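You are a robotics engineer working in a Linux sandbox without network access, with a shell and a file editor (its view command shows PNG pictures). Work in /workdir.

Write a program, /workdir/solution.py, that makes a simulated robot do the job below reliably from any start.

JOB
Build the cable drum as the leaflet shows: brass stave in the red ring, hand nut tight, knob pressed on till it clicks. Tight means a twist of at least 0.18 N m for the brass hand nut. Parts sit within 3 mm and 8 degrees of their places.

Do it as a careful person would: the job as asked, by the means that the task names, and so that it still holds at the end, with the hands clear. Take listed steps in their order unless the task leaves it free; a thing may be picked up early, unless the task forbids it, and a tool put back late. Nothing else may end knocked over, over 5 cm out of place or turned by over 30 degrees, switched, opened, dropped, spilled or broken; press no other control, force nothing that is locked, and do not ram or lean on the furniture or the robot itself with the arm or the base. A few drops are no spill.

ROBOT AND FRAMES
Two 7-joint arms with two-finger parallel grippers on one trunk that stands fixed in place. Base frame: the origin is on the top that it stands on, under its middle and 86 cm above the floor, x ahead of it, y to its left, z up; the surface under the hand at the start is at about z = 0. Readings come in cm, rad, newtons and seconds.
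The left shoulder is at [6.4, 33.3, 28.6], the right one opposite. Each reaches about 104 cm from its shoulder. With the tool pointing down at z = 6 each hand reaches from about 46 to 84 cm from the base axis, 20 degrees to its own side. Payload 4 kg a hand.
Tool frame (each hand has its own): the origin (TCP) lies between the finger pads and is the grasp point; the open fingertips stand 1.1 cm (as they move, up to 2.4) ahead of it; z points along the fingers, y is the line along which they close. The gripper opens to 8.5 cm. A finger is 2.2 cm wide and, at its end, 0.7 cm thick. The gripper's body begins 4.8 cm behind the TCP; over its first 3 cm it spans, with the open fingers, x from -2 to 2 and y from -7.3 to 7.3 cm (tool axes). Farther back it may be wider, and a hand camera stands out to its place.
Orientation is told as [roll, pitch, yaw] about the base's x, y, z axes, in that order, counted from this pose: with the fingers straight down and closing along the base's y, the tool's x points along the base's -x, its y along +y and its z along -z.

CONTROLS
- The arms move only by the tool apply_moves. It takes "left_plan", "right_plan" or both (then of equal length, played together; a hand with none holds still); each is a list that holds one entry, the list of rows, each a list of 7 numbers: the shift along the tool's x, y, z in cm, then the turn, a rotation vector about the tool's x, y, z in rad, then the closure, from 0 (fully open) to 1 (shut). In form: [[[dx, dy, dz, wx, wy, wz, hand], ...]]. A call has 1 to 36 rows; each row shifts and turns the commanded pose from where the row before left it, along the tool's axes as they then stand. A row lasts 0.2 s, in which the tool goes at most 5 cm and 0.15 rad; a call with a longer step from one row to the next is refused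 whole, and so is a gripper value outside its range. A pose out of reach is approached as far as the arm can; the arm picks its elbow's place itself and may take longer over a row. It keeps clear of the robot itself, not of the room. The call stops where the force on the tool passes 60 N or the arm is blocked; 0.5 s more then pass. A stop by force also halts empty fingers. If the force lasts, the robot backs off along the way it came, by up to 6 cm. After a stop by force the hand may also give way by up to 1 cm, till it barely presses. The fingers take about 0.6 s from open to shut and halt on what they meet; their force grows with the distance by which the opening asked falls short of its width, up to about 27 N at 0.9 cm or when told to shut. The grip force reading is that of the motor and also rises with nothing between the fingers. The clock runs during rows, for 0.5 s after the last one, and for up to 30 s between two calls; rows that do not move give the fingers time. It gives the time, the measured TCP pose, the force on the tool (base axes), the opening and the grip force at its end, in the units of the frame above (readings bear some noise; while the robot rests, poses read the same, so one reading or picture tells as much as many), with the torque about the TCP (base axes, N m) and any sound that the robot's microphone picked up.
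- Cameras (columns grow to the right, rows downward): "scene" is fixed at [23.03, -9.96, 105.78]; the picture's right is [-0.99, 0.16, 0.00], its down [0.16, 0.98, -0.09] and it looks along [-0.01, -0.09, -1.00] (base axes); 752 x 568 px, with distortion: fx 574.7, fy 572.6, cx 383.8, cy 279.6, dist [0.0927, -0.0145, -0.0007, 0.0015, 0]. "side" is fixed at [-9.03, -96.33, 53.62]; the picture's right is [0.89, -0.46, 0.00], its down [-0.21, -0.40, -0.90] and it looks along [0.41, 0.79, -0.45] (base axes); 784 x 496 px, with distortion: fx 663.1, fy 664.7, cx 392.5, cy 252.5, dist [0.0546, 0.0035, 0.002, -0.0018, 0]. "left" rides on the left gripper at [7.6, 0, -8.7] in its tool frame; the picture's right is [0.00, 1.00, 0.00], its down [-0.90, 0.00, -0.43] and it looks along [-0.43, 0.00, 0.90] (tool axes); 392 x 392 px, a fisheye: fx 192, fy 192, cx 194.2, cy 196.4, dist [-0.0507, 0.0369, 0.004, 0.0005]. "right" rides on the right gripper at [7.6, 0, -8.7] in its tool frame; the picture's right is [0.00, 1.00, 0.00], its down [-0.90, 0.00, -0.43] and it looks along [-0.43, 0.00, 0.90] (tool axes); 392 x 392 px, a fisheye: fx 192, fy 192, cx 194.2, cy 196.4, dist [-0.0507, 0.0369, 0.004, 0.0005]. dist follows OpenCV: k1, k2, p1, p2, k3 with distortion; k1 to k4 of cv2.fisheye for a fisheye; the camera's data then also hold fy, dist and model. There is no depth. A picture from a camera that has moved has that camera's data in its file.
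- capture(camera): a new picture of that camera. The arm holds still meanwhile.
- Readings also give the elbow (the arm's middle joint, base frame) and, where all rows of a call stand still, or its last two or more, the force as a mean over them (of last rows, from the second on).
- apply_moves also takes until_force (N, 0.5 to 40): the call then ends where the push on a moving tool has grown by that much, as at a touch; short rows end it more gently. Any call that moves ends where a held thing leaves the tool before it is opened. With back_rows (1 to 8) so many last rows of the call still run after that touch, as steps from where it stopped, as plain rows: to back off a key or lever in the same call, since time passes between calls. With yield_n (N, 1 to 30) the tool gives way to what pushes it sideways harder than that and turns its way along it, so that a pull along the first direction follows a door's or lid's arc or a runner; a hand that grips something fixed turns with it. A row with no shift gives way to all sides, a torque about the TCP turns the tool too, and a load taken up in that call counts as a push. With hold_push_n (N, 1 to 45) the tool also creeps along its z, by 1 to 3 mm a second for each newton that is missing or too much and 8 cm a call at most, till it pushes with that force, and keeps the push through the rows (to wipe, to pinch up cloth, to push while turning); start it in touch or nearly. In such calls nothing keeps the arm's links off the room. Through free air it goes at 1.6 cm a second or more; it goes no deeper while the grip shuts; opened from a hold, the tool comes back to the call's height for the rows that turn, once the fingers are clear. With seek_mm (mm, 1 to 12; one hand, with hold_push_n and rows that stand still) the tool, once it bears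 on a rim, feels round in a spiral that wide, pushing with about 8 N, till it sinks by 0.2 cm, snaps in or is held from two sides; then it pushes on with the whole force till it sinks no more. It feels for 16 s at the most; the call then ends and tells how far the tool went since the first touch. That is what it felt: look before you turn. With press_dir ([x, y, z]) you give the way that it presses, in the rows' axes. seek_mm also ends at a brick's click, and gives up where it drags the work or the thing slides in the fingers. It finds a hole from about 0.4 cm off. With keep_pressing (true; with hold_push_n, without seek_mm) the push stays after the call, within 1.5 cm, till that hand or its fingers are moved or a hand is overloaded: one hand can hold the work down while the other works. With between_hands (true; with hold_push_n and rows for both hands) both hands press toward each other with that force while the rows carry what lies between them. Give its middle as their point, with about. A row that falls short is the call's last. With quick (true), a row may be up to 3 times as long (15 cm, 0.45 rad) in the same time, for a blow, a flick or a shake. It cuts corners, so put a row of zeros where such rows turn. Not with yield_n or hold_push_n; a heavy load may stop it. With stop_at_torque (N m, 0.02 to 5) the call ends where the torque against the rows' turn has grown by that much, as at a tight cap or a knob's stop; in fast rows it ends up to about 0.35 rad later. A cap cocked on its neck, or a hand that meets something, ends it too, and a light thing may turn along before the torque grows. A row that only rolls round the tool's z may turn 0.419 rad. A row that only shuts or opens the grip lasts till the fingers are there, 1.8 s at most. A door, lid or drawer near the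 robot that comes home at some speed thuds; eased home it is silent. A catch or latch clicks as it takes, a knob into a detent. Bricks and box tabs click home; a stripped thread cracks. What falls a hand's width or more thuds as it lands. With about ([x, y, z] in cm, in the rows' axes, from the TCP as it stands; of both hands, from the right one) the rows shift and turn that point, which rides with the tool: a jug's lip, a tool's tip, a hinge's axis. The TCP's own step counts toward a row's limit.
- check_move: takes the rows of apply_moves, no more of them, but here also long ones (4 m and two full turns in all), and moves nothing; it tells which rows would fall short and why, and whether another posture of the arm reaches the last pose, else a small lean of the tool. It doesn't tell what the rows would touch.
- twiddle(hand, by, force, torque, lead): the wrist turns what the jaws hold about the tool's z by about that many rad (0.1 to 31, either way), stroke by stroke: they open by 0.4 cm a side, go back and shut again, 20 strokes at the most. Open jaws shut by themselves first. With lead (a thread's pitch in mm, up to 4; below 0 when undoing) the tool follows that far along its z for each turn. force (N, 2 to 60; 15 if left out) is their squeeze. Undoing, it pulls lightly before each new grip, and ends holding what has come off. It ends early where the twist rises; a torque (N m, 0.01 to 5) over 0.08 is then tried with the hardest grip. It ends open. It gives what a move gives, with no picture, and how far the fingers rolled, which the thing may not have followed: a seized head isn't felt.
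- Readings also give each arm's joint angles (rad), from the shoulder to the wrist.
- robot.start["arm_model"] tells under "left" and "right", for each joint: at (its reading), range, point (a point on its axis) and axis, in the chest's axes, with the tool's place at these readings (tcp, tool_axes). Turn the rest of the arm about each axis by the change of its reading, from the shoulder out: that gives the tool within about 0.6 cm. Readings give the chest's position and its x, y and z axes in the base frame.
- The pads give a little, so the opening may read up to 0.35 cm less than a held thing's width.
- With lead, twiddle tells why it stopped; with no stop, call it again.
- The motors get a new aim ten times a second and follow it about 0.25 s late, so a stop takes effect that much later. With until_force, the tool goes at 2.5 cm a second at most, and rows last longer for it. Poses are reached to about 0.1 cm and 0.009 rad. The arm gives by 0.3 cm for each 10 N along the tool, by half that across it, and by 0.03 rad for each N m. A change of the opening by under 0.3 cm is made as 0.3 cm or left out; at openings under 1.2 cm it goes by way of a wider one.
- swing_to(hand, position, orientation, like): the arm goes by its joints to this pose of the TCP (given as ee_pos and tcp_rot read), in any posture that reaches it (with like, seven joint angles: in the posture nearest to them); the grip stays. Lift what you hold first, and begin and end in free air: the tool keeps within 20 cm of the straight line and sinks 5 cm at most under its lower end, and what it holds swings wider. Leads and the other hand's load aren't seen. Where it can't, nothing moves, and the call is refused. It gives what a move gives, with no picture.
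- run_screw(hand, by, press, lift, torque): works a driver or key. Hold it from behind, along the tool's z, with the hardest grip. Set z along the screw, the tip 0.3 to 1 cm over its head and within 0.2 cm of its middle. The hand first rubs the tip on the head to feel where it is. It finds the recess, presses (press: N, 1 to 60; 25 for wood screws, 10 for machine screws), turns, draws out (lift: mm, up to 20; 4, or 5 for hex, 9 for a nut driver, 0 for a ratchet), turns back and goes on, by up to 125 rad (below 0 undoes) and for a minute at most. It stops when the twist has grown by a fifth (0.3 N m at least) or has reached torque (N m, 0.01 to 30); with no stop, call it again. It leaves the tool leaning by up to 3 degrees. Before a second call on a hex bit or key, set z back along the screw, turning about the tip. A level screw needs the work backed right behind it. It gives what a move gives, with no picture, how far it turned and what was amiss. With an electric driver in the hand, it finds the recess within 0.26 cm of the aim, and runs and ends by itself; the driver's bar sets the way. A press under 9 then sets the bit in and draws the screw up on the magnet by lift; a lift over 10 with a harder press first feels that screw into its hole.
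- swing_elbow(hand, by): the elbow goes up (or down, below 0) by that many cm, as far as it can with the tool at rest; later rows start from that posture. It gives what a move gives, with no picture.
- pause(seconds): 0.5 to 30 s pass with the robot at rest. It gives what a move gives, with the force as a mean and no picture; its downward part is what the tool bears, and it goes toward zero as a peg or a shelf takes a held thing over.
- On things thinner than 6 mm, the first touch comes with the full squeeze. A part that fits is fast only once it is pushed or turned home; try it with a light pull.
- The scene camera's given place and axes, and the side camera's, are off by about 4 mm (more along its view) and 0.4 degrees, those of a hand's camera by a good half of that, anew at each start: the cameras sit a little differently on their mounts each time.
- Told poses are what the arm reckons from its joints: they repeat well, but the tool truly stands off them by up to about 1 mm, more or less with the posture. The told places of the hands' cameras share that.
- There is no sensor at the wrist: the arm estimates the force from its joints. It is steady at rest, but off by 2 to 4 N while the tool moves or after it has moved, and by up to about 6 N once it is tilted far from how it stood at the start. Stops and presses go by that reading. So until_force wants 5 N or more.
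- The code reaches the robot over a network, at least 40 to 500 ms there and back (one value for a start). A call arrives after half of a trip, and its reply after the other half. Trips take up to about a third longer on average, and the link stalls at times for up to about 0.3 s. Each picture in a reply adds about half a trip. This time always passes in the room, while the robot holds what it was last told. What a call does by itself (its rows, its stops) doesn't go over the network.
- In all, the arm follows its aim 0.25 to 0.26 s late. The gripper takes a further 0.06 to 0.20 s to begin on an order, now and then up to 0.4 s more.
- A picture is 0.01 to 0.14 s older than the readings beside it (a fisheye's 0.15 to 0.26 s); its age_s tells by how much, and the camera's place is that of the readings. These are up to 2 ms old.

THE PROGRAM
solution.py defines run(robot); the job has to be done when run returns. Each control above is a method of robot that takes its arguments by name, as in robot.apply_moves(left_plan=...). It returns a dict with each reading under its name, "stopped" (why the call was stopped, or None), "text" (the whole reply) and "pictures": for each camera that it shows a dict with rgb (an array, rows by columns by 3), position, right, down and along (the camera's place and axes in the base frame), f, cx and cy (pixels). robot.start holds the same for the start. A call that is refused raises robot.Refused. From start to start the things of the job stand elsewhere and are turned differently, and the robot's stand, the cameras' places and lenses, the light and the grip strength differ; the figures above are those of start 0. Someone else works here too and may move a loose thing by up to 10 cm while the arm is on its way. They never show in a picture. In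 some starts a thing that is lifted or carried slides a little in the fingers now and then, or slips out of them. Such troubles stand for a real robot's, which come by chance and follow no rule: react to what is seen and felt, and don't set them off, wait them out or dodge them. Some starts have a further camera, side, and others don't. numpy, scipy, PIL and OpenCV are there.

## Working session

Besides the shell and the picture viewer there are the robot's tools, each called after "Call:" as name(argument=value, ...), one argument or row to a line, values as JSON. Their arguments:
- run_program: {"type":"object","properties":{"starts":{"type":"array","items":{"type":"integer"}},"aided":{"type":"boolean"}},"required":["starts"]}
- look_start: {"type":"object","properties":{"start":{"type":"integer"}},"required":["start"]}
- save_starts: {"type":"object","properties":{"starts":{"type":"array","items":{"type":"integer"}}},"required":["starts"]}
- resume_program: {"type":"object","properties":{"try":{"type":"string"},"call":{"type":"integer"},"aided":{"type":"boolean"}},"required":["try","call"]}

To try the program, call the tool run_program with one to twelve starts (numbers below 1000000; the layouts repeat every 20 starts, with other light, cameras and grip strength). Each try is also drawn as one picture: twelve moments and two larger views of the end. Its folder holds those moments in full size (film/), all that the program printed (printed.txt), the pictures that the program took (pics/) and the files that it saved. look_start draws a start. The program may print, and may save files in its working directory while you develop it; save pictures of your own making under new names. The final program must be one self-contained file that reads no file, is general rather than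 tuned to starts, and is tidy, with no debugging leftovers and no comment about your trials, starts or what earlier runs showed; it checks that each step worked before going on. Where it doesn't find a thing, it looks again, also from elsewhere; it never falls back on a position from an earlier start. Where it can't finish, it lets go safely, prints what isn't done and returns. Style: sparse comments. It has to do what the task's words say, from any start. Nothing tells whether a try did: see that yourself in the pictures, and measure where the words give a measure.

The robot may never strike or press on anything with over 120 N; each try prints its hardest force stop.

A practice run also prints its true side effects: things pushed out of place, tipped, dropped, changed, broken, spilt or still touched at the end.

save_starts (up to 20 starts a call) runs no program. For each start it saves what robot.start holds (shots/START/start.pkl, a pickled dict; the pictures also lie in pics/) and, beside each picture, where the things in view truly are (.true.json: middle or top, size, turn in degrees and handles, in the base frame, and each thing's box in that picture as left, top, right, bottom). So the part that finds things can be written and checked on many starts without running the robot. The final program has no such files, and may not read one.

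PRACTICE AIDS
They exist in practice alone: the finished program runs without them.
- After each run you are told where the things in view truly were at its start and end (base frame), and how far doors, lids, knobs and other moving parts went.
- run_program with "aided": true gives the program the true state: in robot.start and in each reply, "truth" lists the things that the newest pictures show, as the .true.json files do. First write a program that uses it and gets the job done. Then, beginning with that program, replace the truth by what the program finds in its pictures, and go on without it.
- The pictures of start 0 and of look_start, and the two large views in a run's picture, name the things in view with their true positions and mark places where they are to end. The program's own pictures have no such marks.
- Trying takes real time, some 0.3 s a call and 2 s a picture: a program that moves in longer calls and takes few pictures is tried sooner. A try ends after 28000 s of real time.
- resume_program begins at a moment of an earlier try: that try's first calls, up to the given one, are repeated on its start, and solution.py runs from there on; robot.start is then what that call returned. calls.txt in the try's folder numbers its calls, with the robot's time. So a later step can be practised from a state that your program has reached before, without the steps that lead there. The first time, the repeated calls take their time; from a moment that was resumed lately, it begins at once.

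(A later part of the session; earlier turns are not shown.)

```bash
cd /workdir && cat src/50_arm* src/60_hand*
```

```text
# ---------------------------------------------------------------- arms

def tip_depth(gap):
    """How far the fingertips stand ahead of the TCP at this opening."""
    return np.sqrt(5.75 ** 2 - (gap / 2 - 0.57) ** 2) - 3.31


def block(x0, x1, y0, y1, z0, z1, radius, pitch):
    """Balls (x, y, z, radius) that fill a box."""
    lines = [np.linspace(a + 0.75 * radius, b - 0.75 * radius, max(2, int(np.ceil((b - a - 1.5 * radius) / pitch)) + 1))
             for a, b in ((x0, x1), (y0, y1), (z0, z1))]
    return np.array([(*centre, radius) for centre in itertools.product(*lines)])


def strut(start, end, radius, offset):
    return np.array([(x, y, z, radius) for y, z in np.linspace(start, end, 5) for x in (-offset, offset)])


def finger(gap):
    tip, y = tip_depth(gap), gap / 2
    bend = (5.6 + 0.15 * gap, -6.8 - 0.25 * gap)
    return [block(-1.1, 1.1, y, y + 0.7, tip - 0.6, tip, 0.12, 0.7),
            block(-1.1, 1.1, y, y + 1.3, tip - 3.75, tip - 0.65, 0.2, 1.0),
            block(-1.4, 1.4, y, y + 2.7, tip - 5.6, tip - 3.9, 0.6, 1.9),
            strut((1.6, -8.0), (y + 0.8, tip - 4.5), 0.7, 1.3),
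            strut((y + 2.2, tip - 4.9), bend, 0.9, 0.8), strut((3.1, -9.3), bend, 0.9, 0.8)]


PALM = block(-2, 2, -4.2, 4.2, -9.7, -4.8, 0.6, 1.3)
PALM = PALM[(np.abs(PALM[:, 0]) > 1.5) | (PALM[:, 2] > -5.5)]
WRIST = np.vstack([
    np.column_stack([polar(2.85, around(12)), np.full((12, 2), (-10.5, 1.0))]),
    block(-5.7, -3.3, -2, 2, -12.8, -8.1, 1.0, 1.7), block(4, 8.5, -4.7, 4.7, -20.5, -15.5, 2.2, 3.1),
    [(0, 0, -13.5, 4.0), (0, 0, -17.5, 4.4), (0, 0, -21.5, 4.6), (0, 0, -26, 5.0), (8.3, 0, -10.2, 2.2),
     (5.2, 0, -12, 1.6)]])


@lru_cache(maxsize=None)
def jaw_pieces(gap):
    one = finger(gap)
    return one + [piece * (1, -1, 1, 1) for piece in one] + [PALM]


def hand_balls(gap, load=None):
    """The gripper at this opening and what it holds, in the tool frame."""
    balls = jaw_pieces(round(float(gap), 1)) + [WRIST]
    if load:
        points = np.vstack([cloud[::len(cloud) // 40 + 1] for cloud in (load.body.hull, load.body.skin[0])])
        points = carry(load.pose, points)
        balls = balls + [np.column_stack([points, np.zeros(len(points))])]
    return np.vstack(balls)


def placed(poses, balls):
    """The centres of the balls at each of the poses."""
    return balls[:, :3] @ np.swapaxes(poses[..., :3, :3], -1, -2) + poses[..., None, :3, 3]


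def hand_clearance(things, poses, balls, limit=3.0, floor=0.0):
    return clearance(things, placed(poses, balls), balls[:, 3], limit, floor)


def sweep_balls(*gaps):
    """The gripper at these openings, with a margin that grows from the fingertips to the wrist."""
    balls = np.vstack([piece for gap in gaps for piece in jaw_pieces(round(gap, 1))[:-1]] + [PALM, WRIST])
    balls[:, 3] += np.clip(-0.08 * balls[:, 2], 0, 0.9)
    return balls


LIMB_SHARES = np.array([(1 - s, s, 0) for s in np.linspace(0.4, 1, 5)] + [(0, 1 - s, s) for s in np.linspace(0.2, 1, 5)])
LIMB_RADII = np.array([5.5, 5.5, 5.5, 6, 7, 6, 5.2, 5, 5.3, 6])


class Arm:
    """Kinematics of one arm. Its methods take stacks of postures."""

    def __init__(self, model, chest):
        self.axes = unit(np.array(model['axis']) @ chest[:3, :3].T)
        self.points = carry(chest, np.array(model['point']))
        self.home = np.array(model['at'])
        self.low, self.high = np.array(model['range']).T
        self.home_tool = chest @ frame(model['tcp'], turn(turn_vector(np.array(model['tool_axes']).T)))
        self.skews = np.cross(np.eye(3), self.axes[:, None])
        self.shoulder = self.points[1]
        self.signs = np.where(np.arange(7) % 2, 1, -np.sign(self.axes[0, 2]))

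    def links(self, q):
        angle = (q - self.home)[..., None, None]
        rots = np.eye(3) + np.sin(angle) * self.skews + (1 - np.cos(angle)) * (self.skews @ self.skews)
        links = np.zeros(q.shape + (4, 4))
        links[..., :3, :3], links[..., 3, 3] = rots, 1
        links[..., :3, 3] = self.points - (rots @ self.points[..., None])[..., 0]
        for i in range(1, 7):
            links[..., i, :, :] = links[..., i - 1, :, :] @ links[..., i, :, :]
        return links

    def joints(self, links):
        rots = links[..., :3, :3]
        return (rots @ self.points[..., None])[..., 0] + links[..., :3, 3], (rots @ self.axes[..., None])[..., 0]

    def tool(self, q):
        return self.links(q)[..., 6, :, :] @ self.home_tool

    def jacobian(self, q):
        links = self.links(q)
        tool = links[..., 6, :, :] @ self.home_tool
        points, axes = self.joints(links)
        linear = np.cross(axes, tool[..., None, :3, 3] - points) / 50
        return tool, np.swapaxes(np.concatenate([linear, axes], -1), -1, -2)

    def solve(self, goals, q, rounds=14):
        """Postures for the goals, reached from q by the least motion, and how far each falls short."""
        q = np.array(q, float)
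        for _ in range(rounds):
            tool, jacobian = self.jacobian(q)
            error = np.hstack([(goals[:, :3, 3] - tool[:, :3, 3]) / 50,
                               turn_vector(goals[:, :3, :3] @ np.swapaxes(tool[:, :3, :3], 1, 2))])
            across = np.swapaxes(jacobian, 1, 2)
            step = (across @ np.linalg.solve(jacobian @ across + 1e-4 * np.eye(6), error[..., None]))[..., 0]
            q += step / np.maximum(1, np.abs(step).max(1, keepdims=True) / 0.6)
        return q, np.linalg.norm(error, axis=1) * 50

    def postures(self, goals):
        """For each goal, postures with the elbow up and to either side. Those that miss it are NaN."""
        wrists = goals[:, :3, 3] - 31 * goals[:, :3, 2] - self.shoulder
        bearing = np.arctan2(wrists[:, 1], wrists[:, 0])
        seeds = np.array([(0.7 * side, 0.6, 0.8 * side, 1.9, -0.8 * side, 0.7, 0) for side in (0, -1, 1)])
        seeds = seeds * self.signs + np.eye(7)[0] * bearing[:, None, None] * self.axes[0, 2]
        goals = np.repeat(goals, seeds.shape[1], 0)
        q = seeds.reshape(-1, 7)
        across = np.swapaxes(self.tool(q)[:, :3, :3], 1, 2) @ goals[:, :3, :3]
        roll = np.arctan2(across[:, 1, 0] - across[:, 0, 1], across[:, 0, 0] + across[:, 1, 1])
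        q[:, 6] += roll * np.sign(self.axes[6] @ self.home_tool[:3, 2])
        q, miss = self.solve(goals, q)
        q = wrap(q)
        q[(miss > 0.02) | (self.room_to_turn(q) < 0.06)] = np.nan
        return q.reshape(seeds.shape)

    def trace(self, q, poses):
        """The postures that the controller passes when it leads the tool from q through the poses."""
        path = [q]
        for pose in poses:
            q, miss = self.solve(pose[None], path[-1][None], 3)
            if miss[0] > 0.1 or np.abs(q[0] - path[-1]).max() > 0.5:
                return None
            path.append(q[0])
        path = np.array(path)
        return path if self.room_to_turn(path[1:]).min() > 0.04 else None

    def limbs(self, q):
        """Centres of balls along the upper arm and forearm."""
        points = self.joints(self.links(q))[0]
        return LIMB_SHARES @ points[..., 1::2, :]

    def clearance(self, things, q, balls, limit=3.0):
        centres = np.concatenate([placed(self.tool(q), balls), self.limbs(q)], -2)
        return clearance(things, centres, np.r_[balls[:, 3], LIMB_RADII], limit)

    def room_to_turn(self, q):
        return np.minimum(q - self.low, self.high - q).min(-1)

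    def strain(self, q):
        """A cost that grows near the joints' limits and near postures in which the tool loses a direction."""
        agility = np.linalg.svd(self.jacobian(q)[1], compute_uv=False)[..., -1]
        return 6 * np.maximum(0.3 - self.room_to_turn(q), 0) + 15 * np.maximum(0.15 - agility, 0)

    def route(self, things, start, goal, balls):
        """Postures between which the joints can swing straight, from start to goal, clear of the things."""
        ends = self.clearance(things, np.array([start, goal]), balls)

        def free(q):
            left = np.abs(q[:, None] - (start, goal)).max(2)
            return self.clearance(things, q, balls) > np.minimum((ends - 0.3 + 4 * left).min(1), 1.8)

        def open_leg(a, b):
            q = np.linspace(a, b, int(np.abs(b - a).max() / 0.025) + 3)
            tcp = self.tool(q)[:, :3, 3]
            bow = np.linalg.norm(tcp - np.linspace(tcp[0], tcp[-1], len(q)), axis=1).max()
            return bow < 15 and tcp[:, 2].min() > min(tcp[0, 2], tcp[-1, 2]) - 3.5 and free(q[::4]).all() and free(q).all()

        if open_leg(start, goal):
            return [goal]
        random = np.random.default_rng(0)
        for spread in (0.0, 0.25, 0.5):
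            shares = np.clip(random.uniform(-0.2, 1.2, (150, 1)), 0, 1)
            vias = start + (goal - start) * shares + random.normal(0, spread, (150, 7))
            lifted = self.tool(vias)
            lifted[:, :3, 3] += random.uniform(0, 1, (150, 1)) * (random.normal(0, 5, (150, 3)) + 20 * EZ)
            vias = self.solve(lifted, vias, 6)[0]
            nodes = np.vstack([start, goal, vias[(self.room_to_turn(vias) > 0.1) & free(vias)]])
            steps = np.abs(nodes[:, None] - nodes)
            costs, checked = steps.max(2) + 0.2 * steps.sum(2) + 0.3, set()
            for _ in range(150):
                before = dijkstra(costs, indices=0, return_predecessors=True)[1]
                if before[1] < 0:
                    break
                path = [1]
                while path[0]:
                    path.insert(0, before[path[0]])
                for leg in zip(path, path[1:]):
                    if leg not in checked and not open_leg(*nodes[list(leg)]):
                        costs[leg] = 0
                        break
                    checked.add(leg)
                else:
                    return list(nodes[path[1:]])
        raise Unreachable('no clear way for the arm')


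# ---------------------------------------------------------------- the robot

OPEN, TOUCH = 8.52, 8
HAND_CAMERA = frame((7.58, 0, -8.73), Rotation.from_euler('xyz', (-0.4437, 0, np.pi / 2)).as_matrix())
TRUNK = [rod((0, 0, 0), (0, 0, 5), 4.9), rod((0, 0, 5), (0, 0, 9), 3.5), rod((-1.2, 0, 11), (-30, 0, 130), 2.4),
         Thing(Body('bracket', [box(-12.5, 6.6, -3.1, 3.1, 8.5, 13)]), np.eye(4))]


def stages(start, end, pace=1.0, roll=0.13):
    """Poses along the straight way from start to end, at most pace cm and roll rad apart."""
    distance, angle = apart(start, end)
    count = int(max(distance / pace, angle / roll)) + 1
    return [between(start, end, (i + 1) / count) for i in range(count)]


class Link:
    """The robot with its latest readings and what it has heard."""

    def __init__(self, robot):
        self.robot, self.readings, self.sounds = robot, robot.start, ''

    def call(self, control, **arguments):
        try:
            self.readings = getattr(self.robot, control)(**arguments)
        except self.robot.Refused as refusal:
            raise Unreachable(f'{control} was refused: {refusal}') from refusal
        self.sounds += str(self.readings.get('heard') or '')
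        return self.readings['stopped']


class Hand:
    """One arm with its gripper and camera. load is what it holds, placed in the tool frame."""

    def __init__(self, link, side):
        self.link, self.side = link, side
        start = link.readings
        chest = frame(start['chest position'], np.array(start['chest axes']).T)
        self.arm = Arm(start['arm_model'][side], chest)
        self.mount = Mount(HAND_CAMERA)
        self.closure, self.load, self.settled = 0.0, None, True
        foot = self.arm.points[0] * (1, 1, 0)
        self.column = [rod(foot, foot + 22 * EZ, 5.0), rod(foot + 22 * EZ, foot + 34 * EZ, 7.0)]

    def reading(self, name):
        return np.array(self.link.readings[f'{self.side}_{name}'], float)

    @property
    def pose(self):
        return frame(self.reading('ee_pos'), Rotation.from_euler('xyz', self.reading('tcp_rot')).as_matrix() @ TOOL_DOWN)

    @property
    def posture(self):
        return self.reading('joint angles')

    @property
    def gap(self):
        return float(self.reading('finger_gap'))

    @property
    def balls(self):
        return hand_balls(self.gap, self.load)

    def as_obstacle(self):
        shoulder, elbow, wrist = self.arm.joints(self.arm.links(self.posture))[0][1::2]
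        ends = ((shoulder, elbow, 7), (elbow, wrist, 6.5), (wrist, carry(self.pose, -3 * EZ), 9.5))
        return self.column + [rod(a - 6 * unit(b - a), b + 6 * unit(b - a), radius, 2.0) for a, b, radius in ends]

    def as_blockers(self, jaws_only):
        pieces = jaw_pieces(round(self.gap, 1)) + ([] if jaws_only else [WRIST])
        limbs = np.column_stack([self.arm.limbs(self.posture), LIMB_RADII])
        return ([np.column_stack([placed(self.pose, piece), piece[:, 3]]) for piece in pieces]
                + ([] if jaws_only else [limbs[:5], limbs[4:]]))

    def follow(self, poses, **options):
        """Leads the tool through the poses, one a row. Gives the reason if it was stopped."""
        self.settled = False
        for first in range(0, len(poses), 34):
            rows, last = [], self.pose
            for pose in poses[first:first + 34]:
                step = inverse(last) @ pose
                rows.append([*map(float, step[:3, 3]), *map(float, turn_vector(step[:3, :3])), self.closure])
                last = pose
            stopped = self.link.call('apply_moves', **{f'{self.side}_plan': [rows]}, **options)
            if stopped:
                return stopped
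        return None

    def glide(self, *goals, pace=3.0, **options):
        ways = [stages(a, b, pace) for a, b in zip([self.pose, *goals], goals)]
        return self.follow(sum(ways, []), **options)

    def ease(self, *goals, pace=1.0):
        """Glides to the goals, and raises Trouble at a touch."""
        stopped = self.glide(*goals, pace=pace, until_force=TOUCH)
        if stopped:
            raise Trouble(f'the hand was stopped: {stopped}')

    @property
    def twist(self):
        """The torque against a clockwise turn, seen from above. It is off by an amount that changes slowly."""
        return self.reading('torque')[2]

    @property
    def holds(self):
        return self.load is not None and self.gap > 0.3

    @property
    def held(self):
        return Thing(self.load.body, self.pose @ self.load.pose)

    def open_to(self, gap):
        self.closure = float(np.clip(1 - gap / OPEN, 0, 1))
        return self.follow([self.pose])

    def swing(self, posture, pose):
        self.settled = False
        return self.link.call('swing_to', hand=self.side, position=pose[:3, 3].tolist(), like=posture.tolist(),
                              orientation=Rotation.from_matrix(pose[:3, :3] @ TOOL_DOWN).as_euler('xyz').tolist())

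    def traced(self, things, posture, poses, balls, room):
        """The posture at the end of a glide through the poses, if that keeps room from the things."""
        path = self.arm.trace(posture, poses)
        return path[-1] if path is not None and self.arm.clearance(things, path[1:], balls).min() > room else None

    def travel(self, things, posture):
        """Goes to the posture by a clear way: along straight lines where the arm can, else by its joints."""
        for via in self.arm.route(things, self.posture, posture, self.balls):
            pose = self.arm.tool(via)
            room = min(1.8, self.arm.clearance(things, np.array([self.posture, via]), self.balls).min() - 0.2)
            end = self.traced(things, self.posture, stages(self.pose, pose, 1.5, 0.07), self.balls, room)
            if end is not None and np.abs(end - via).max() < 0.25:
                stopped = self.glide(pose, pace=2.0 if self.load else 4.0)
            else:
                stopped = self.swing(via, pose)
            if stopped:
                raise Trouble(f'the arm was stopped on its way: {stopped}')

    def options(self, things, goals, costs, balls, room, start=None):
        """(cost, goal's index, posture) for the goals that can be reached with room to spare, the cheapest first."""
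        goals, costs = np.asarray(goals), np.asarray(costs, float)
        index = np.flatnonzero(hand_clearance(things, goals, balls, room + 0.1) > room)
        if not len(index):
            return []
        postures = self.arm.postures(goals[index])
        row, column = np.nonzero(~np.isnan(postures[..., 0]))
        index, postures = index[row], postures[row, column]
        gaps = clearance(things, self.arm.limbs(postures), LIMB_RADII, 6.0)
        steps = np.abs(postures - (self.posture if start is None else start))
        costs = (costs[index] + self.arm.strain(postures) + 0.1 * (6 - gaps) + 0.25 * steps.max(1) + 0.05 * steps.sum(1)
                 + 0.4 * np.abs(postures[:, 2]))
        return [(costs[i], index[i], postures[i]) for i in np.argsort(costs) if gaps[i] > 1.5]

    def viewpoints(self, target, distance):
        """Tool poses from which the camera has the target well in view, and how far each leans."""
        leans = [np.zeros(3)] + list(with_z(polar(0.4, around(6)), 0))
        rots = np.array([turn(lean) @ turn(EZ * yaw) @ TOOL_DOWN for lean in leans for yaw in around(12)])
        reach = self.mount.pose[:3, 3] + distance * unit(np.array((-0.15, 0, 1)))
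        return np.array([frame(target - rot @ reach, rot) for rot in rots]), np.arccos(-rots[:, 2, 2].clip(-1, 1))
```

```bash
cd /workdir && cat src/70_bench* src/80_grip*
```

```text
# ---------------------------------------------------------------- the bench

UNSEEN = Thing(Body('what may stand on the bench', [box(-60, 120, -110, 110, 0, 8.5)]), np.eye(4))
DRUM_SEEN, DRUM_GONE = 0.37, 0.25


class Bench:
    """The robot's two hands, what is known of the things around them, and the pictures that tell it."""

    def __init__(self, robot):
        self.link = Link(robot)
        self.hands = [Hand(self.link, side) for side in HANDS]
        self.hand = self.worker = self.hands[0]
        self.room, self.trays, self.loose, self.shots = [], [], [], []
        self.base = self.leaflet = None

    def other(self, hand):
        return self.hands[hand is self.hands[0]]

    def obstacles(self, hand=None):
        hand = hand or self.hand
        return TRUNK + hand.column + self.other(hand).as_obstacle() + self.room + self.trays + self.loose + [self.base]

    def shot(self, camera, picture):
        blockers = [piece for hand in self.hands for piece in hand.as_blockers(hand.side == camera)]
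        if camera not in HANDS:
            return Shot(picture, Mount(camera_pose(picture)), blockers=blockers)
        hand = self.hands[HANDS.index(camera)]
        return Shot(picture, hand.mount, hand.pose, blockers)

    def look(self, camera=None):
        if not all(hand.settled for hand in self.hands):
            self.link.call('pause', seconds=0.5)
            for hand in self.hands:
                hand.settled = True
        camera = camera or self.hand.side
        return self.shot(camera, self.link.robot.capture(camera=camera)['pictures'][camera])

    def go_to_first(self, hand, postures):
        """Goes to the first of the postures to which there is a way, and gives its index."""
        for index, posture in enumerate(postures[:5]):
            with suppress(Unreachable):
                hand.travel(self.obstacles(hand) + [UNSEEN], posture)
                return index
        raise Unreachable(f'the {hand.side} arm finds no way to where it should be')

    def look_at(self, target, distance, unlike=()):
        """A picture of the target from above, with the camera turned otherwise than in the shots unlike."""
        views = [self.hand.viewpoints(target, distance * scale) for scale in (1, 1.25)]
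        goals = np.concatenate([poses for poses, _ in views])
        costs = np.concatenate([2 * leans + 0.8 * i for i, (_, leans) in enumerate(views)])
        for shot in unlike:
            costs += 3 * np.maximum(goals[:, :3, 0] @ shot.carrier[:3, 0] + 0.2, 0)
        options = self.hand.options(self.obstacles() + [UNSEEN], goals, costs, self.hand.balls, 2.0)
        self.go_to_first(self.hand, [posture for _, _, posture in options])
        return self.look()

    def survey_spots(self):
        """Points on either side of the base, along the wall, where the parts are laid out."""
        x, y, _ = local(self.leaflet, self.base.pose[:3, 3])
        return carry(self.leaflet, np.array([(-12, y + 20, 1), (-24, y + 19, 1), (-25, y - 14, 1), (-25, y - 30, 1),
                                             (-12, y - 28, 1), (-12, y - 14, 1)]))

    def park(self, hand):
        """Takes a hand out of the way of the other."""
        worker = self.other(hand)
        postures = worker.arm.postures(np.array([frame(spot + EZ * z, turn(EZ * yaw) @ TOOL_DOWN) for z in (5, 20)
                                                 for spot in self.survey_spots() for yaw in (0, 2)])).reshape(-1, 7)
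        postures = postures[~np.isnan(postures[:, 0])]
        swept = np.vstack([worker.arm.limbs(postures).reshape(-1, 3), worker.arm.tool(postures)[:, :3, 3]])
        arm, start = hand.arm, hand.posture
        folded = np.random.default_rng(0).uniform((-2.5, -1.0, -0.6, 1.6, 0, 0.4, 0), (2.5, 0.5, 0.6, 2.25, 0, 1.6, 0), (1500, 7))
        folded[:, 6] = np.clip(start[6], -2.5, 2.5)
        tools, limbs = arm.tool(folded)[:, :3, 3], arm.limbs(folded)
        gaps = cKDTree(swept).query(np.concatenate([limbs, tools[:, None]], 1))[0].min(1)
        fine = (arm.clearance(self.obstacles(hand) + [UNSEEN], folded, hand.balls, 5.0) > 3.5) & (tools[:, 2] > 28) & (limbs[:, -1, 2] < 66)
        costs = (0.25 * np.maximum(35 - gaps, 0) + 0.1 * np.maximum(local(self.leaflet, tools)[:, 0] + 10, 0)
                 + np.abs(folded - start).max(1))
        self.go_to_first(hand, folded[fine][np.argsort(costs[fine])])

    def set_room(self, leaflet):
        self.leaflet = leaflet
        self.room = [Thing(SHEET, leaflet @ SHEET_LEAN, 0.6)] + [Thing(body, leaflet) for body in KEEP_OUT]

    def looks_at(self, target, count):
        shots = []
        for _ in range(count):
            shots.append(self.look_at(target, 23, shots))
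        return shots

    def get_bearings(self):
        """Finds the drum and the leaflet in the fixed cameras, and chooses the hand that is nearer to them."""
        pictures, shots = self.link.readings['pictures'], []
        for _ in range(3):
            shots += [self.shot(camera, pictures[camera]) for camera in pictures]
            self.base = find_base(shots)
            leaflet = self.base and find_leaflet(shots, self.base.middle)
            if leaflet is not None:
                break
            for hand in self.hands:
                hand.glide(shifted(hand.pose, 4 * EZ + 7 * EY * np.sign(hand.arm.shoulder[1])), until_force=8)
            pictures = {camera: self.link.robot.capture(camera=camera)['pictures'][camera] for camera in pictures}
        else:
            raise Trouble('the drum shaft and the leaflet are not in sight')
        self.set_room(leaflet)
        self.hand = self.worker = min(self.hands, key=lambda hand: np.linalg.norm(hand.arm.shoulder - self.base.middle))
        self.park(self.other(self.hand))

    def calibrate(self, shots):
        """Corrects the hand camera's mount, and the drum's place, from looks at the drum from several sides."""
        self.base = fit(self.base.body, self.base.pose, shots, FLAT, (4, 4, 3, 3, 2, 1.5, 1.5, 1.2), mount=self.hand.mount)

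    def survey(self):
        spots = self.survey_spots()
        shots = [self.look_at(spot, 22, self.shots[i:i + 1]) for i, spot in enumerate(spots[:2])]
        shots += self.looks_at(self.base.pose[:3, 3] + EZ, 3)
        self.shots = shots + [self.look_at(spot, 22, self.shots[i:i + 1]) for i, spot in enumerate(spots[2:], 5)]

    def patch(self, shots, further=0):
        """The stretch of the bench on which the parts are laid out, or a wider one."""
        y = local(self.leaflet, self.base.pose[:3, 3])[1]
        return Patch(shots, self.leaflet, (-40 - 3 * further, 2), (y - 43 - further, y + 33 + further))

    def fixtures(self):
        return TRUNK + self.hands[0].column + self.hands[1].column + self.room[:1] + [self.base]

    def known(self, but=None):
        return [thing for thing in self.fixtures() + self.trays + self.loose if thing is not but]

    def find_trays(self):
        """The two trays, with the staves and the washer on them."""
        for _ in range(4):
            self.survey()
            self.base = find_base(self.shots) or self.base
            self.calibrate(self.shots)
            if any(self.drum_is_gone(shot) for shot in self.shots):
                continue
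            patch, self.trays, self.loose = self.patch(self.shots), [], []
            for full, tray, stuff, slots in ((FULL_RACK, STAVE_TRAY, AMBER, RACK),
                                             (FULL_POST, SMALL_TRAY, STEEL, [(WASHER, 1.8 * EZ)])):
                found = find_tray(full, patch.spots(stuff, 1.25, 3, self.known())[0][:8], self.shots, self.known())
                if found:
                    self.trays.append(Thing(tray, found.pose))
                    self.loose += [Thing(body, found.pose @ frame(offset)) for body, offset in slots]
            if len(self.trays) == 2:
                return patch
        raise Trouble('the trays are not in sight')

    def take_stock(self):
        self.get_bearings()
        patch, doubtful = self.find_trays(), []
        for body in (FLANGE, CRANK, COLLAR, BEARING, NUT, SPROCKET, KNOB, SLEEVE):
            found, worth = find_part(body, patch, self.known())
            if worth > PLAUSIBLE:
                self.loose.append(found)
            else:
                doubtful.append((body, (found or self.base).middle))
        for body, near in doubtful:
            self.loose.append(self.search(body, near))

    def search(self, body, near):
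        """Looks for a part: near a point, then around it, then all over the bench."""
        near, shots = near * (1, 1, 0) + EZ, []
        rings = [near + with_z(polar(radius, around(count)), 0) for radius, count in ((11, 4), (28, 8))]
        at_drum = np.vstack([with_z(polar(3.5, around(6)), 8 if self.covered else 2), with_z(polar(8, around(12)), 1)])
        for spots in ([near] * 2, rings[0], self.survey_spots(), rings[1], self.survey_spots()):
            for spot in spots:
                if -56 < local(self.leaflet, spot)[0] < 2:
                    with suppress(Unreachable):
                        shots.append(self.look_at(spot, 23, [s for s in shots if np.hypot(*(s.eye - spot)[:2]) < 12]))
            hints = carry(self.base.pose, at_drum) if len(shots) > 2 else ()
            found, worth = find_part(body, self.patch(shots, 6), self.known(), hints)
            if found and DOUBTFUL / 2 < worth < SURE:
                with suppress(Unreachable):
                    shots += self.looks_at(found.middle, 2)
                found, worth = find_part(body, self.patch(shots, 6), self.known(), [found.middle])
            if worth > PLAUSIBLE:
                return found
        raise Impasse(f'the {body.name} is not in sight')

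    def free_spots(self, body):
        """Places on the bare bench near the drum with room for the body and the hand, the best first."""
        spots = self.base.pose[:3, 3] + with_z(np.vstack([polar(r, around(30)) for r in (12, 15, 18, 22, 26)]), 0)
        things = self.known() + self.room
        gaps = clearance(things, spots[:, None] + EZ * np.array([[0.5], [11], [22]]), np.array([body.reach, 5, 8]), 4, -99)
        bare = seen_as(self.shots, spots[:, None] + with_z(polar(body.reach + 1, around(8)), 0), WOOD)[0].mean(1)
        reach = np.abs(np.linalg.norm((spots - self.worker.arm.shoulder)[:, :2], axis=1) - 45)
        worth = np.where(gaps > 1, gaps + 5 * np.minimum(bare, 0.6) - 0.3 * np.maximum(reach - 12, 0), -99)
        chosen = []
        for i in np.argsort(-worth):
            if worth[i] > 2 and all(np.linalg.norm(spots[i] - spot) > 5 for spot in chosen):
                chosen.append(spots[i])
        return chosen[:5]

    def sight_part(self, part, shots):
        """The loose part, corrected by close shots. Raises Trouble if they do not show it there."""
        others = self.known(but=part)
        pose, _ = slide(part.body, part.pose, shots[-1:], window(0.75, 0.15), others)
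        steady = np.abs(np.radians(STEADY_TILTS.get(part.body, (0, 90, 180))) - tilt(pose)).min() < 0.003
        found = fit(part.body, pose, shots[-1:] if steady else shots, FLAT if steady else LEANING, others=others)
        if merit(found, shots[-1:], others) < DOUBTFUL:
            raise Trouble(f'the {part.body.name} is not where it was')
        return found

    @property
    def covered(self):
        """Whether the flange is over the staves, where it hides how the drum is turned."""
        return bool(self.trays) and not any(part.body is FLANGE for part in self.loose)

    def sight_drum(self, shot, others=()):
        """Corrects the drum's place from a close shot. False if the shot does not show it there."""
        body, others, slack = self.base.body, list(others) + self.loose, UNTURNED if self.covered else FLAT
        found = fit(body, self.base.pose, [shot], slack, others=others)
        if found.support < 0.45:
            pose, _ = slide(body, self.base.pose, [shot], window(1.6, 0.2), others)
            moved = fit(body, pose, [shot], slack, (4, 3, 2, 1.5), others)
            found = moved if moved.support > found.support + 0.1 else found
        if found.support > DRUM_SEEN:
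            self.base = found
        return found.support > DRUM_SEEN

    def drum_is_gone(self, shot):
        """Whether a shot that has the drum's place well in view shows no drum there."""
        in_view = shot.shows(carry(self.base.pose, with_z(polar(6, around(16)), 1.2))).mean() > 0.6
        return (in_view and np.linalg.norm(self.base.middle - shot.eye) < 38
                and fit(self.base.body, self.base.pose, [shot], UNTURNED, others=self.loose).support < DRUM_GONE)

    def find_drum(self):
        """Looks for the drum around the place where it stood. Gives how far it has been moved."""
        hand, body, before, shots = self.hand, self.base.body, self.base.pose, []
        hand.ease(raised(hand.pose, max(19 - placed(hand.pose, hand.balls)[:, 2].min(), 0)), pace=2.0)
        for _ in range(4):
            shots.append(self.look_at(before[:3, 3] + 12 * EZ, 23, shots))
            if hand.load:
                shots[-1].clear = shots[-1].without([hand.held])
            if len(shots) == 1:
                continue
            patch = Patch(shots, before, (-20, 20), (-20, 20), [6.9 if self.covered else 1.2], 0.6)
            for centre in patch.spots(BLACK, 6.3, others=self.loose)[0][:3]:
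                guesses = [slide(body, frame(centre * (1, 1, 0), before[:3, :3]) @ spin(a), shots, window(2.4, 0.2))
                           for a in np.linspace(-0.45, 0.45, 11)]
                found = fit(body, max(guesses, key=lambda guess: guess[1])[0], shots, FLAT, (4, 3, 2, 1.5), self.loose)
                if found.support > DRUM_SEEN:
                    unturned = fit(body, frame(found.pose[:3, 3], before[:3, :3]), shots, UNTURNED, others=self.loose)
                    self.base = unturned if apart(found.pose, before)[1] < 0.05 and self.covered else found
                    return apart(self.base.pose, before)[0]
        raise Impasse('the drum is not in sight')

    def sight_load(self, shot):
        """Corrects how the hand holds its load, which may have slid a little between the fingers."""
        hand, held = self.hand, self.hand.held
        closing, axis = hand.pose[:3, 1], held.pose[:3, 2]
        found = fit(held.body, held.pose, [shot], HELD_BY_FLATS if held.body is SPROCKET else HELD, others=[self.base],
                    axes=np.column_stack([np.cross(closing, axis), closing, axis]))
        if found.support > 0.35:
            hand.load = Thing(held.body, inverse(hand.pose) @ found.pose)


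# ---------------------------------------------------------------- the steps and their grips

TURNS = 24
SPINS = np.array([spin(angle) for angle in around(TURNS)])
CRUISE = 10.5

Grip = namedtuple('Grip', 'cost width opening poses')  # the tool's poses on a part, at each turn about it
Plan = namedtuple('Plan', 'cost pose grip turn way posture')  # the part's pose, the way up, the posture at its top


def with_openings(cost, width, poses):
    return [Grip(cost, width, width + 1.8, poses), Grip(cost + 0.7, width, width + 0.8, poses)]


def band_grips(body, width, band, best_lean, place=0.0, spins=SPINS, extra=0.0):
    """Grips across a band of the body, about an upright axis at x = place."""
    low, high = band
    tip, line, grips = tip_depth(width), np.linspace(low, high, 21)[:, None] * EZ, []
    heights = np.linspace(low, high, 7)[3:6] if high - low > 2 else [(low + high) / 2]
    itself, balls = [Thing(body, np.eye(4))], hand_balls(width + 0.5)
    for lean, height, across, depth in itertools.product(
            np.radians(np.arange(-105, 106, 15)), heights, (0, -0.5, 0.5), (0.05, 0.2, 0.35, 0.55, 0.8, 1.2)):
        tool = frame(EZ * height, TOOL_DOWN @ turn(EY * lean)) @ frame((across, 0, depth - tip))
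        x, _, z = local(tool, line).T
        inside = np.minimum(1.1 - np.abs(x), tip - z)
        held = np.mean(inside > 0) * (high - low) / min(high - low, 2.0)
        poses = frame(EX * place) @ spins @ tool
        if (held > 0.4 and inside.max() > min(0.3, (high - low) / 2)
                and hand_clearance(itself, poses, balls, floor=-99).min() > 0.12):
            grips += with_openings(extra + 2.5 * (1 - min(held, 1)) + 1.5 * max(0.8 - inside.max(), 0) + 0.1 * (high - height)
                                   + 1.5 * abs(lean - best_lean) + 0.3 * abs(across), width, poses)
    return grips


def end_grips(body):
    """Grips from one end face to the other."""
    tool = frame(body.middle, np.column_stack([EY, EZ, EX]))
    return [grip for depth in (0.1, 0.6) for grip in with_openings(
        2 - depth, body.height, SPINS @ tool @ frame(EZ * (depth - tip_depth(body.height))))]


class Step:
    """A part, its seat in the drum, and the band of it that is pinched. Heights count from the seat.

    mouth: where the part meets its guide. catch: below this it is on its last guide. early: where it may be let go.
    folds: in how many ways it fits about its axis, and with what play. lean: how far the fingers best slant to that axis.
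    """

    def __init__(self, body, seat, width, band, lean, catch, mouth=None, early=0.0, folds=TURNS, play=0.0):
        self.body, self.seat, self.width, self.band, self.lean = body, frame(seat), width, band, lean
        self.catch, self.early, self.folds, self.play = catch, early, folds, play
        self.mouth = mouth or BASE.height - seat[2]
        self.hover = max(self.mouth + 3, CRUISE - seat[2])

    @cached_property
    def grips(self):
        if self.body is CRANK:
            return sorted((grip for x in (0, 1.5, 3) for grip in band_grips(
                CRANK, self.width - 0.11 * x, self.band, self.lean, x, SPINS[::12], 0.05 * x * x)), key=cost_of)
        spins = SPINS[2::4] if self.body is SPROCKET else SPINS  # the sprocket's hub has six flats
        return sorted(band_grips(self.body, self.width, self.band, self.lean, 0.0, spins), key=cost_of)

    @cached_property
    def any_grips(self):
        """Also those that only serve to move the part elsewhere."""
        more = band_grips(CRANK, 0.76, (1.0, 2.9), 0.0, CRANK_THROW) if self.body is CRANK else []
        return sorted(self.grips + more + (end_grips(self.body) if self.body in TWO_ENDED else []), key=cost_of)


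STEPS = (
    [Step(SLEEVE, (0, 0, 1.2), 2.6, (0, 5), 0.6, catch=9.0)]
    + [Step(SILVER_STAVE if i else BRASS_STAVE, (*HOLES[i], 0.3), 1.4, (0.9, 5.9), 0.0, catch=0.45, mouth=0.9)
       for i in (1, 2, 3, 4, 5, 0)]
    + [Step(FLANGE, (0, 0, 6.2), 3.4, (0.7, 2.2), 0.5, catch=0.45, folds=6, play=0.025),
       Step(BEARING, (0, 0, 8.4), 3.5, (0, 1), 0.25, catch=1.9),
       Step(COLLAR, (0, 0, 9.4), 2.6, (0, 1.4), 0.25, catch=0.95),
       Step(SPROCKET, (0, 0, 10.8), 2.6, (0.45, 1.3), 0.25, catch=1.6, folds=6, play=0.06),
       Step(CRANK, (0, 0, 12.1), 2.7, (0, 0.9), 0.25, catch=0.45, folds=1, play=0.05),
       Step(WASHER, (0, 0, 13.0), 2.6, (0, 0.4), 0.25, catch=1.2, early=0.35),
       Step(NUT, (0, 0, 13.4), 3.2, (0.65, 1.6), 0.0, catch=1.1, early=0.75),
       Step(KNOB, (CRANK_THROW, 0, 13.0), 3.0, (1.8, 2.4), 0.0, catch=1.0, mouth=2.0, early=0.15)])


def step_for(body):
    return next(step for step in STEPS if step.body is body)


def alike(part):
    """The poses that a part may be taken to have."""
    return [part.pose] + [turned(part.body, part.pose, turn(np.pi * EX))] * (part.body in TWO_ENDED)


def ways_up(tools, rise, slant=0.0):
    """For each tool pose, shifts that lead it up by rise with the fingers on either side of a part.

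    With slant, the way bends toward the tool's own axis once the part is off the ground.
    """
    closing = tools[:, :3, 1]
    ups = unit(EZ - closing * closing[:, 2:])
    backs = unit((1 - slant) * ups - slant * tools[:, :3, 2])
    lengths = (np.maximum(rise, CRUISE + 2.4 - tools[:, 2, 3]) - 1.3) / np.maximum(backs[:, 2], 0.7)
    further = lengths[:, None, None] * np.array([0, 0, 0.2, 0.45, 0.7, 1])[:, None] * backs[:, None]
    return further + 1.3 * (np.arange(6) > 0)[:, None] * ups[:, None]


def reachings(hand, things, goals, ways, gaps, costs=0.0, start=None):
    """(cost, goal's index, posture at the way's top) for the goals that the hand can go down to along their ways."""
    balls, index = sweep_balls(*gaps), np.arange(len(goals))
    for stage in range(5):
        index = index[hand_clearance(things, shifted(goals[index], ways[index, stage]), balls, 0.2) > 0.1]
        if not len(index):
            return []
    beside = [thing for thing in things if thing.body not in (SMALL_TRAY, STAVE_TRAY)]
    costs = np.broadcast_to(costs, len(goals))[index] + 1.5 * (1 - hand_clearance(beside, goals[index], balls, 1.0, -99))
    options = hand.options(things, shifted(goals[index], ways[index, 5]), costs, balls, 0.5, start)
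    if not options:
        return []
    costs, chosen, tops = map(np.array, zip(*options))
    index, q, fine = index[chosen], tops, True
    for stage in (4, 3, 2, 0):
        before, (q, miss) = q, hand.arm.solve(shifted(goals[index], ways[index, stage]), q, 4)
        fine &= (miss < 0.05) & (hand.arm.room_to_turn(q) > 0.08) & (np.abs(q - before).max(1) < 0.5)
    fine &= clearance(things, hand.arm.limbs(q), LIMB_RADII) > 1.0
    costs += hand.arm.strain(q)
    return [(costs[i], index[i], tops[i]) for i in np.argsort(costs) if fine[i]]


def picks(hand, things, drum, part, grip, slant, failed):
    """Plans to take the part with this grip, the best first. Tool poses like the failed ones cost more."""
    threaded = drum.distance(part.middle) < 0.5 and part.middle[2] > 3
    rise = (BASE.height + 2 if threaded else CRUISE) - lowest(part.body, part.pose)
    plans = []
    for pose in alike(part):
        tools = pose @ grip.poses
        ways = ways_up(tools, rise, slant)
        costs = grip.cost + slant + sum(3.0 * ((tools * tool)[:, :3, :3].sum((1, 2)) > 2.85) for tool in failed)
        plans += [Plan(cost, pose, grip, i, ways[i], top) for cost, i, top in
                  reachings(hand, things, tools, ways, (grip.opening, grip.width), costs)]
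    return sorted(plans, key=cost_of)


def seatings(hand, things, drum, step, tools, width, start=None):
    """Reachings for tool poses that have the part on its seat or, failing that, well on its guide."""
    mouth = carry(drum.pose @ step.seat, EZ * (step.mouth + 0.5))
    blind = drum.hides((tools @ hand.mount.pose)[:, :3, 3], mouth)
    for rise in np.unique(np.minimum(step.early + np.array([0, 0.4, 0.8]), step.catch)):
        goals = shifted(tools, EZ * rise)
        options = reachings(hand, things, goals, ways_up(goals, step.hover - rise), (width + 0.8, width),
                            2 * blind + 3 * (rise - step.early), start)
        if options:
            break
    return options


def plan_to_seat(hand, things, drum, step, part, failed):
    """The best plan to take the part in a way in which it can also be seated, or None."""
    plans, seat = [], drum.pose @ step.seat
    for slant, grip in itertools.product((0.0, 1.0), step.grips):
        if plans and grip.cost + 4 * slant + 2 > min(plans, key=cost_of).cost:
            continue
        found = picks(hand, things, drum, part, grip, slant, failed)[:16]
        ends = found and seatings(hand, things, drum, step, seat @ grip.poses, grip.width, found[0].posture)
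        for plan in found:
            onward = [cost + 0.15 * np.abs(top - plan.posture).max() for cost, i, top in ends
                      if (i - plan.turn) % max(len(grip.poses) // step.folds, 1) == 0]
            if onward:
                plans.append(plan._replace(cost=plan.cost + min(onward)))
    return min(plans, key=cost_of, default=None)


def layings(hand, things, spots, tool, load, width):
    """(tool pose, way, posture at its top) to lay the load on one of the spots, as upright as it can be left."""
    held = tool @ load.pose
    axis = held[:3, 2] * (-1 if load.body in TWO_ENDED and held[2, 2] < 0 else 1)
    toward = unit(axis[:2]) if abs(axis[2]) < 0.9 else unit(np.cross(tool[:3, 1], EZ)[:2])
    for lean in np.radians(LAYING_TILTS.get(load.body, (0, 90))):
        rots = [swing(axis, np.r_[side * toward * np.sin(max(lean, 0.01)), np.cos(lean)]) @ held[:3, :3] for side in (1, -1)]
        poses = [frame(rot=rot) @ frame(-load.body.middle) for rot in rots[:1 + (axis[2] < -0.9)]]
        tools = np.concatenate([frame(spot) @ SPINS[::2] @ raised(pose, 0.1 - lowest(load.body, pose)) @ inverse(load.pose)
                                for spot in spots for pose in poses])
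        ways = ways_up(tools, CRUISE)
        costs = np.linspace(0, 1.5, len(tools))
        for _, i, top in reachings(hand, things, tools, ways, (width + 0.8, width), costs)[:8]:
            yield tools[i], ways[i], top


def plan_to_move(hand, things, drum, part, spots, failed):
    """A plan to take the part in any way in which it can be laid on one of the spots, or None."""
    for slant, grip in itertools.product((0.0, 1.0), step_for(part.body).any_grips):
        for plan in picks(hand, things, drum, part, grip, slant, failed)[:2]:
            tool = grip.poses[plan.turn]
            if next(layings(hand, things, spots, plan.pose @ tool, Thing(part.body, inverse(tool)), grip.width), None):
                return plan
    return None
```

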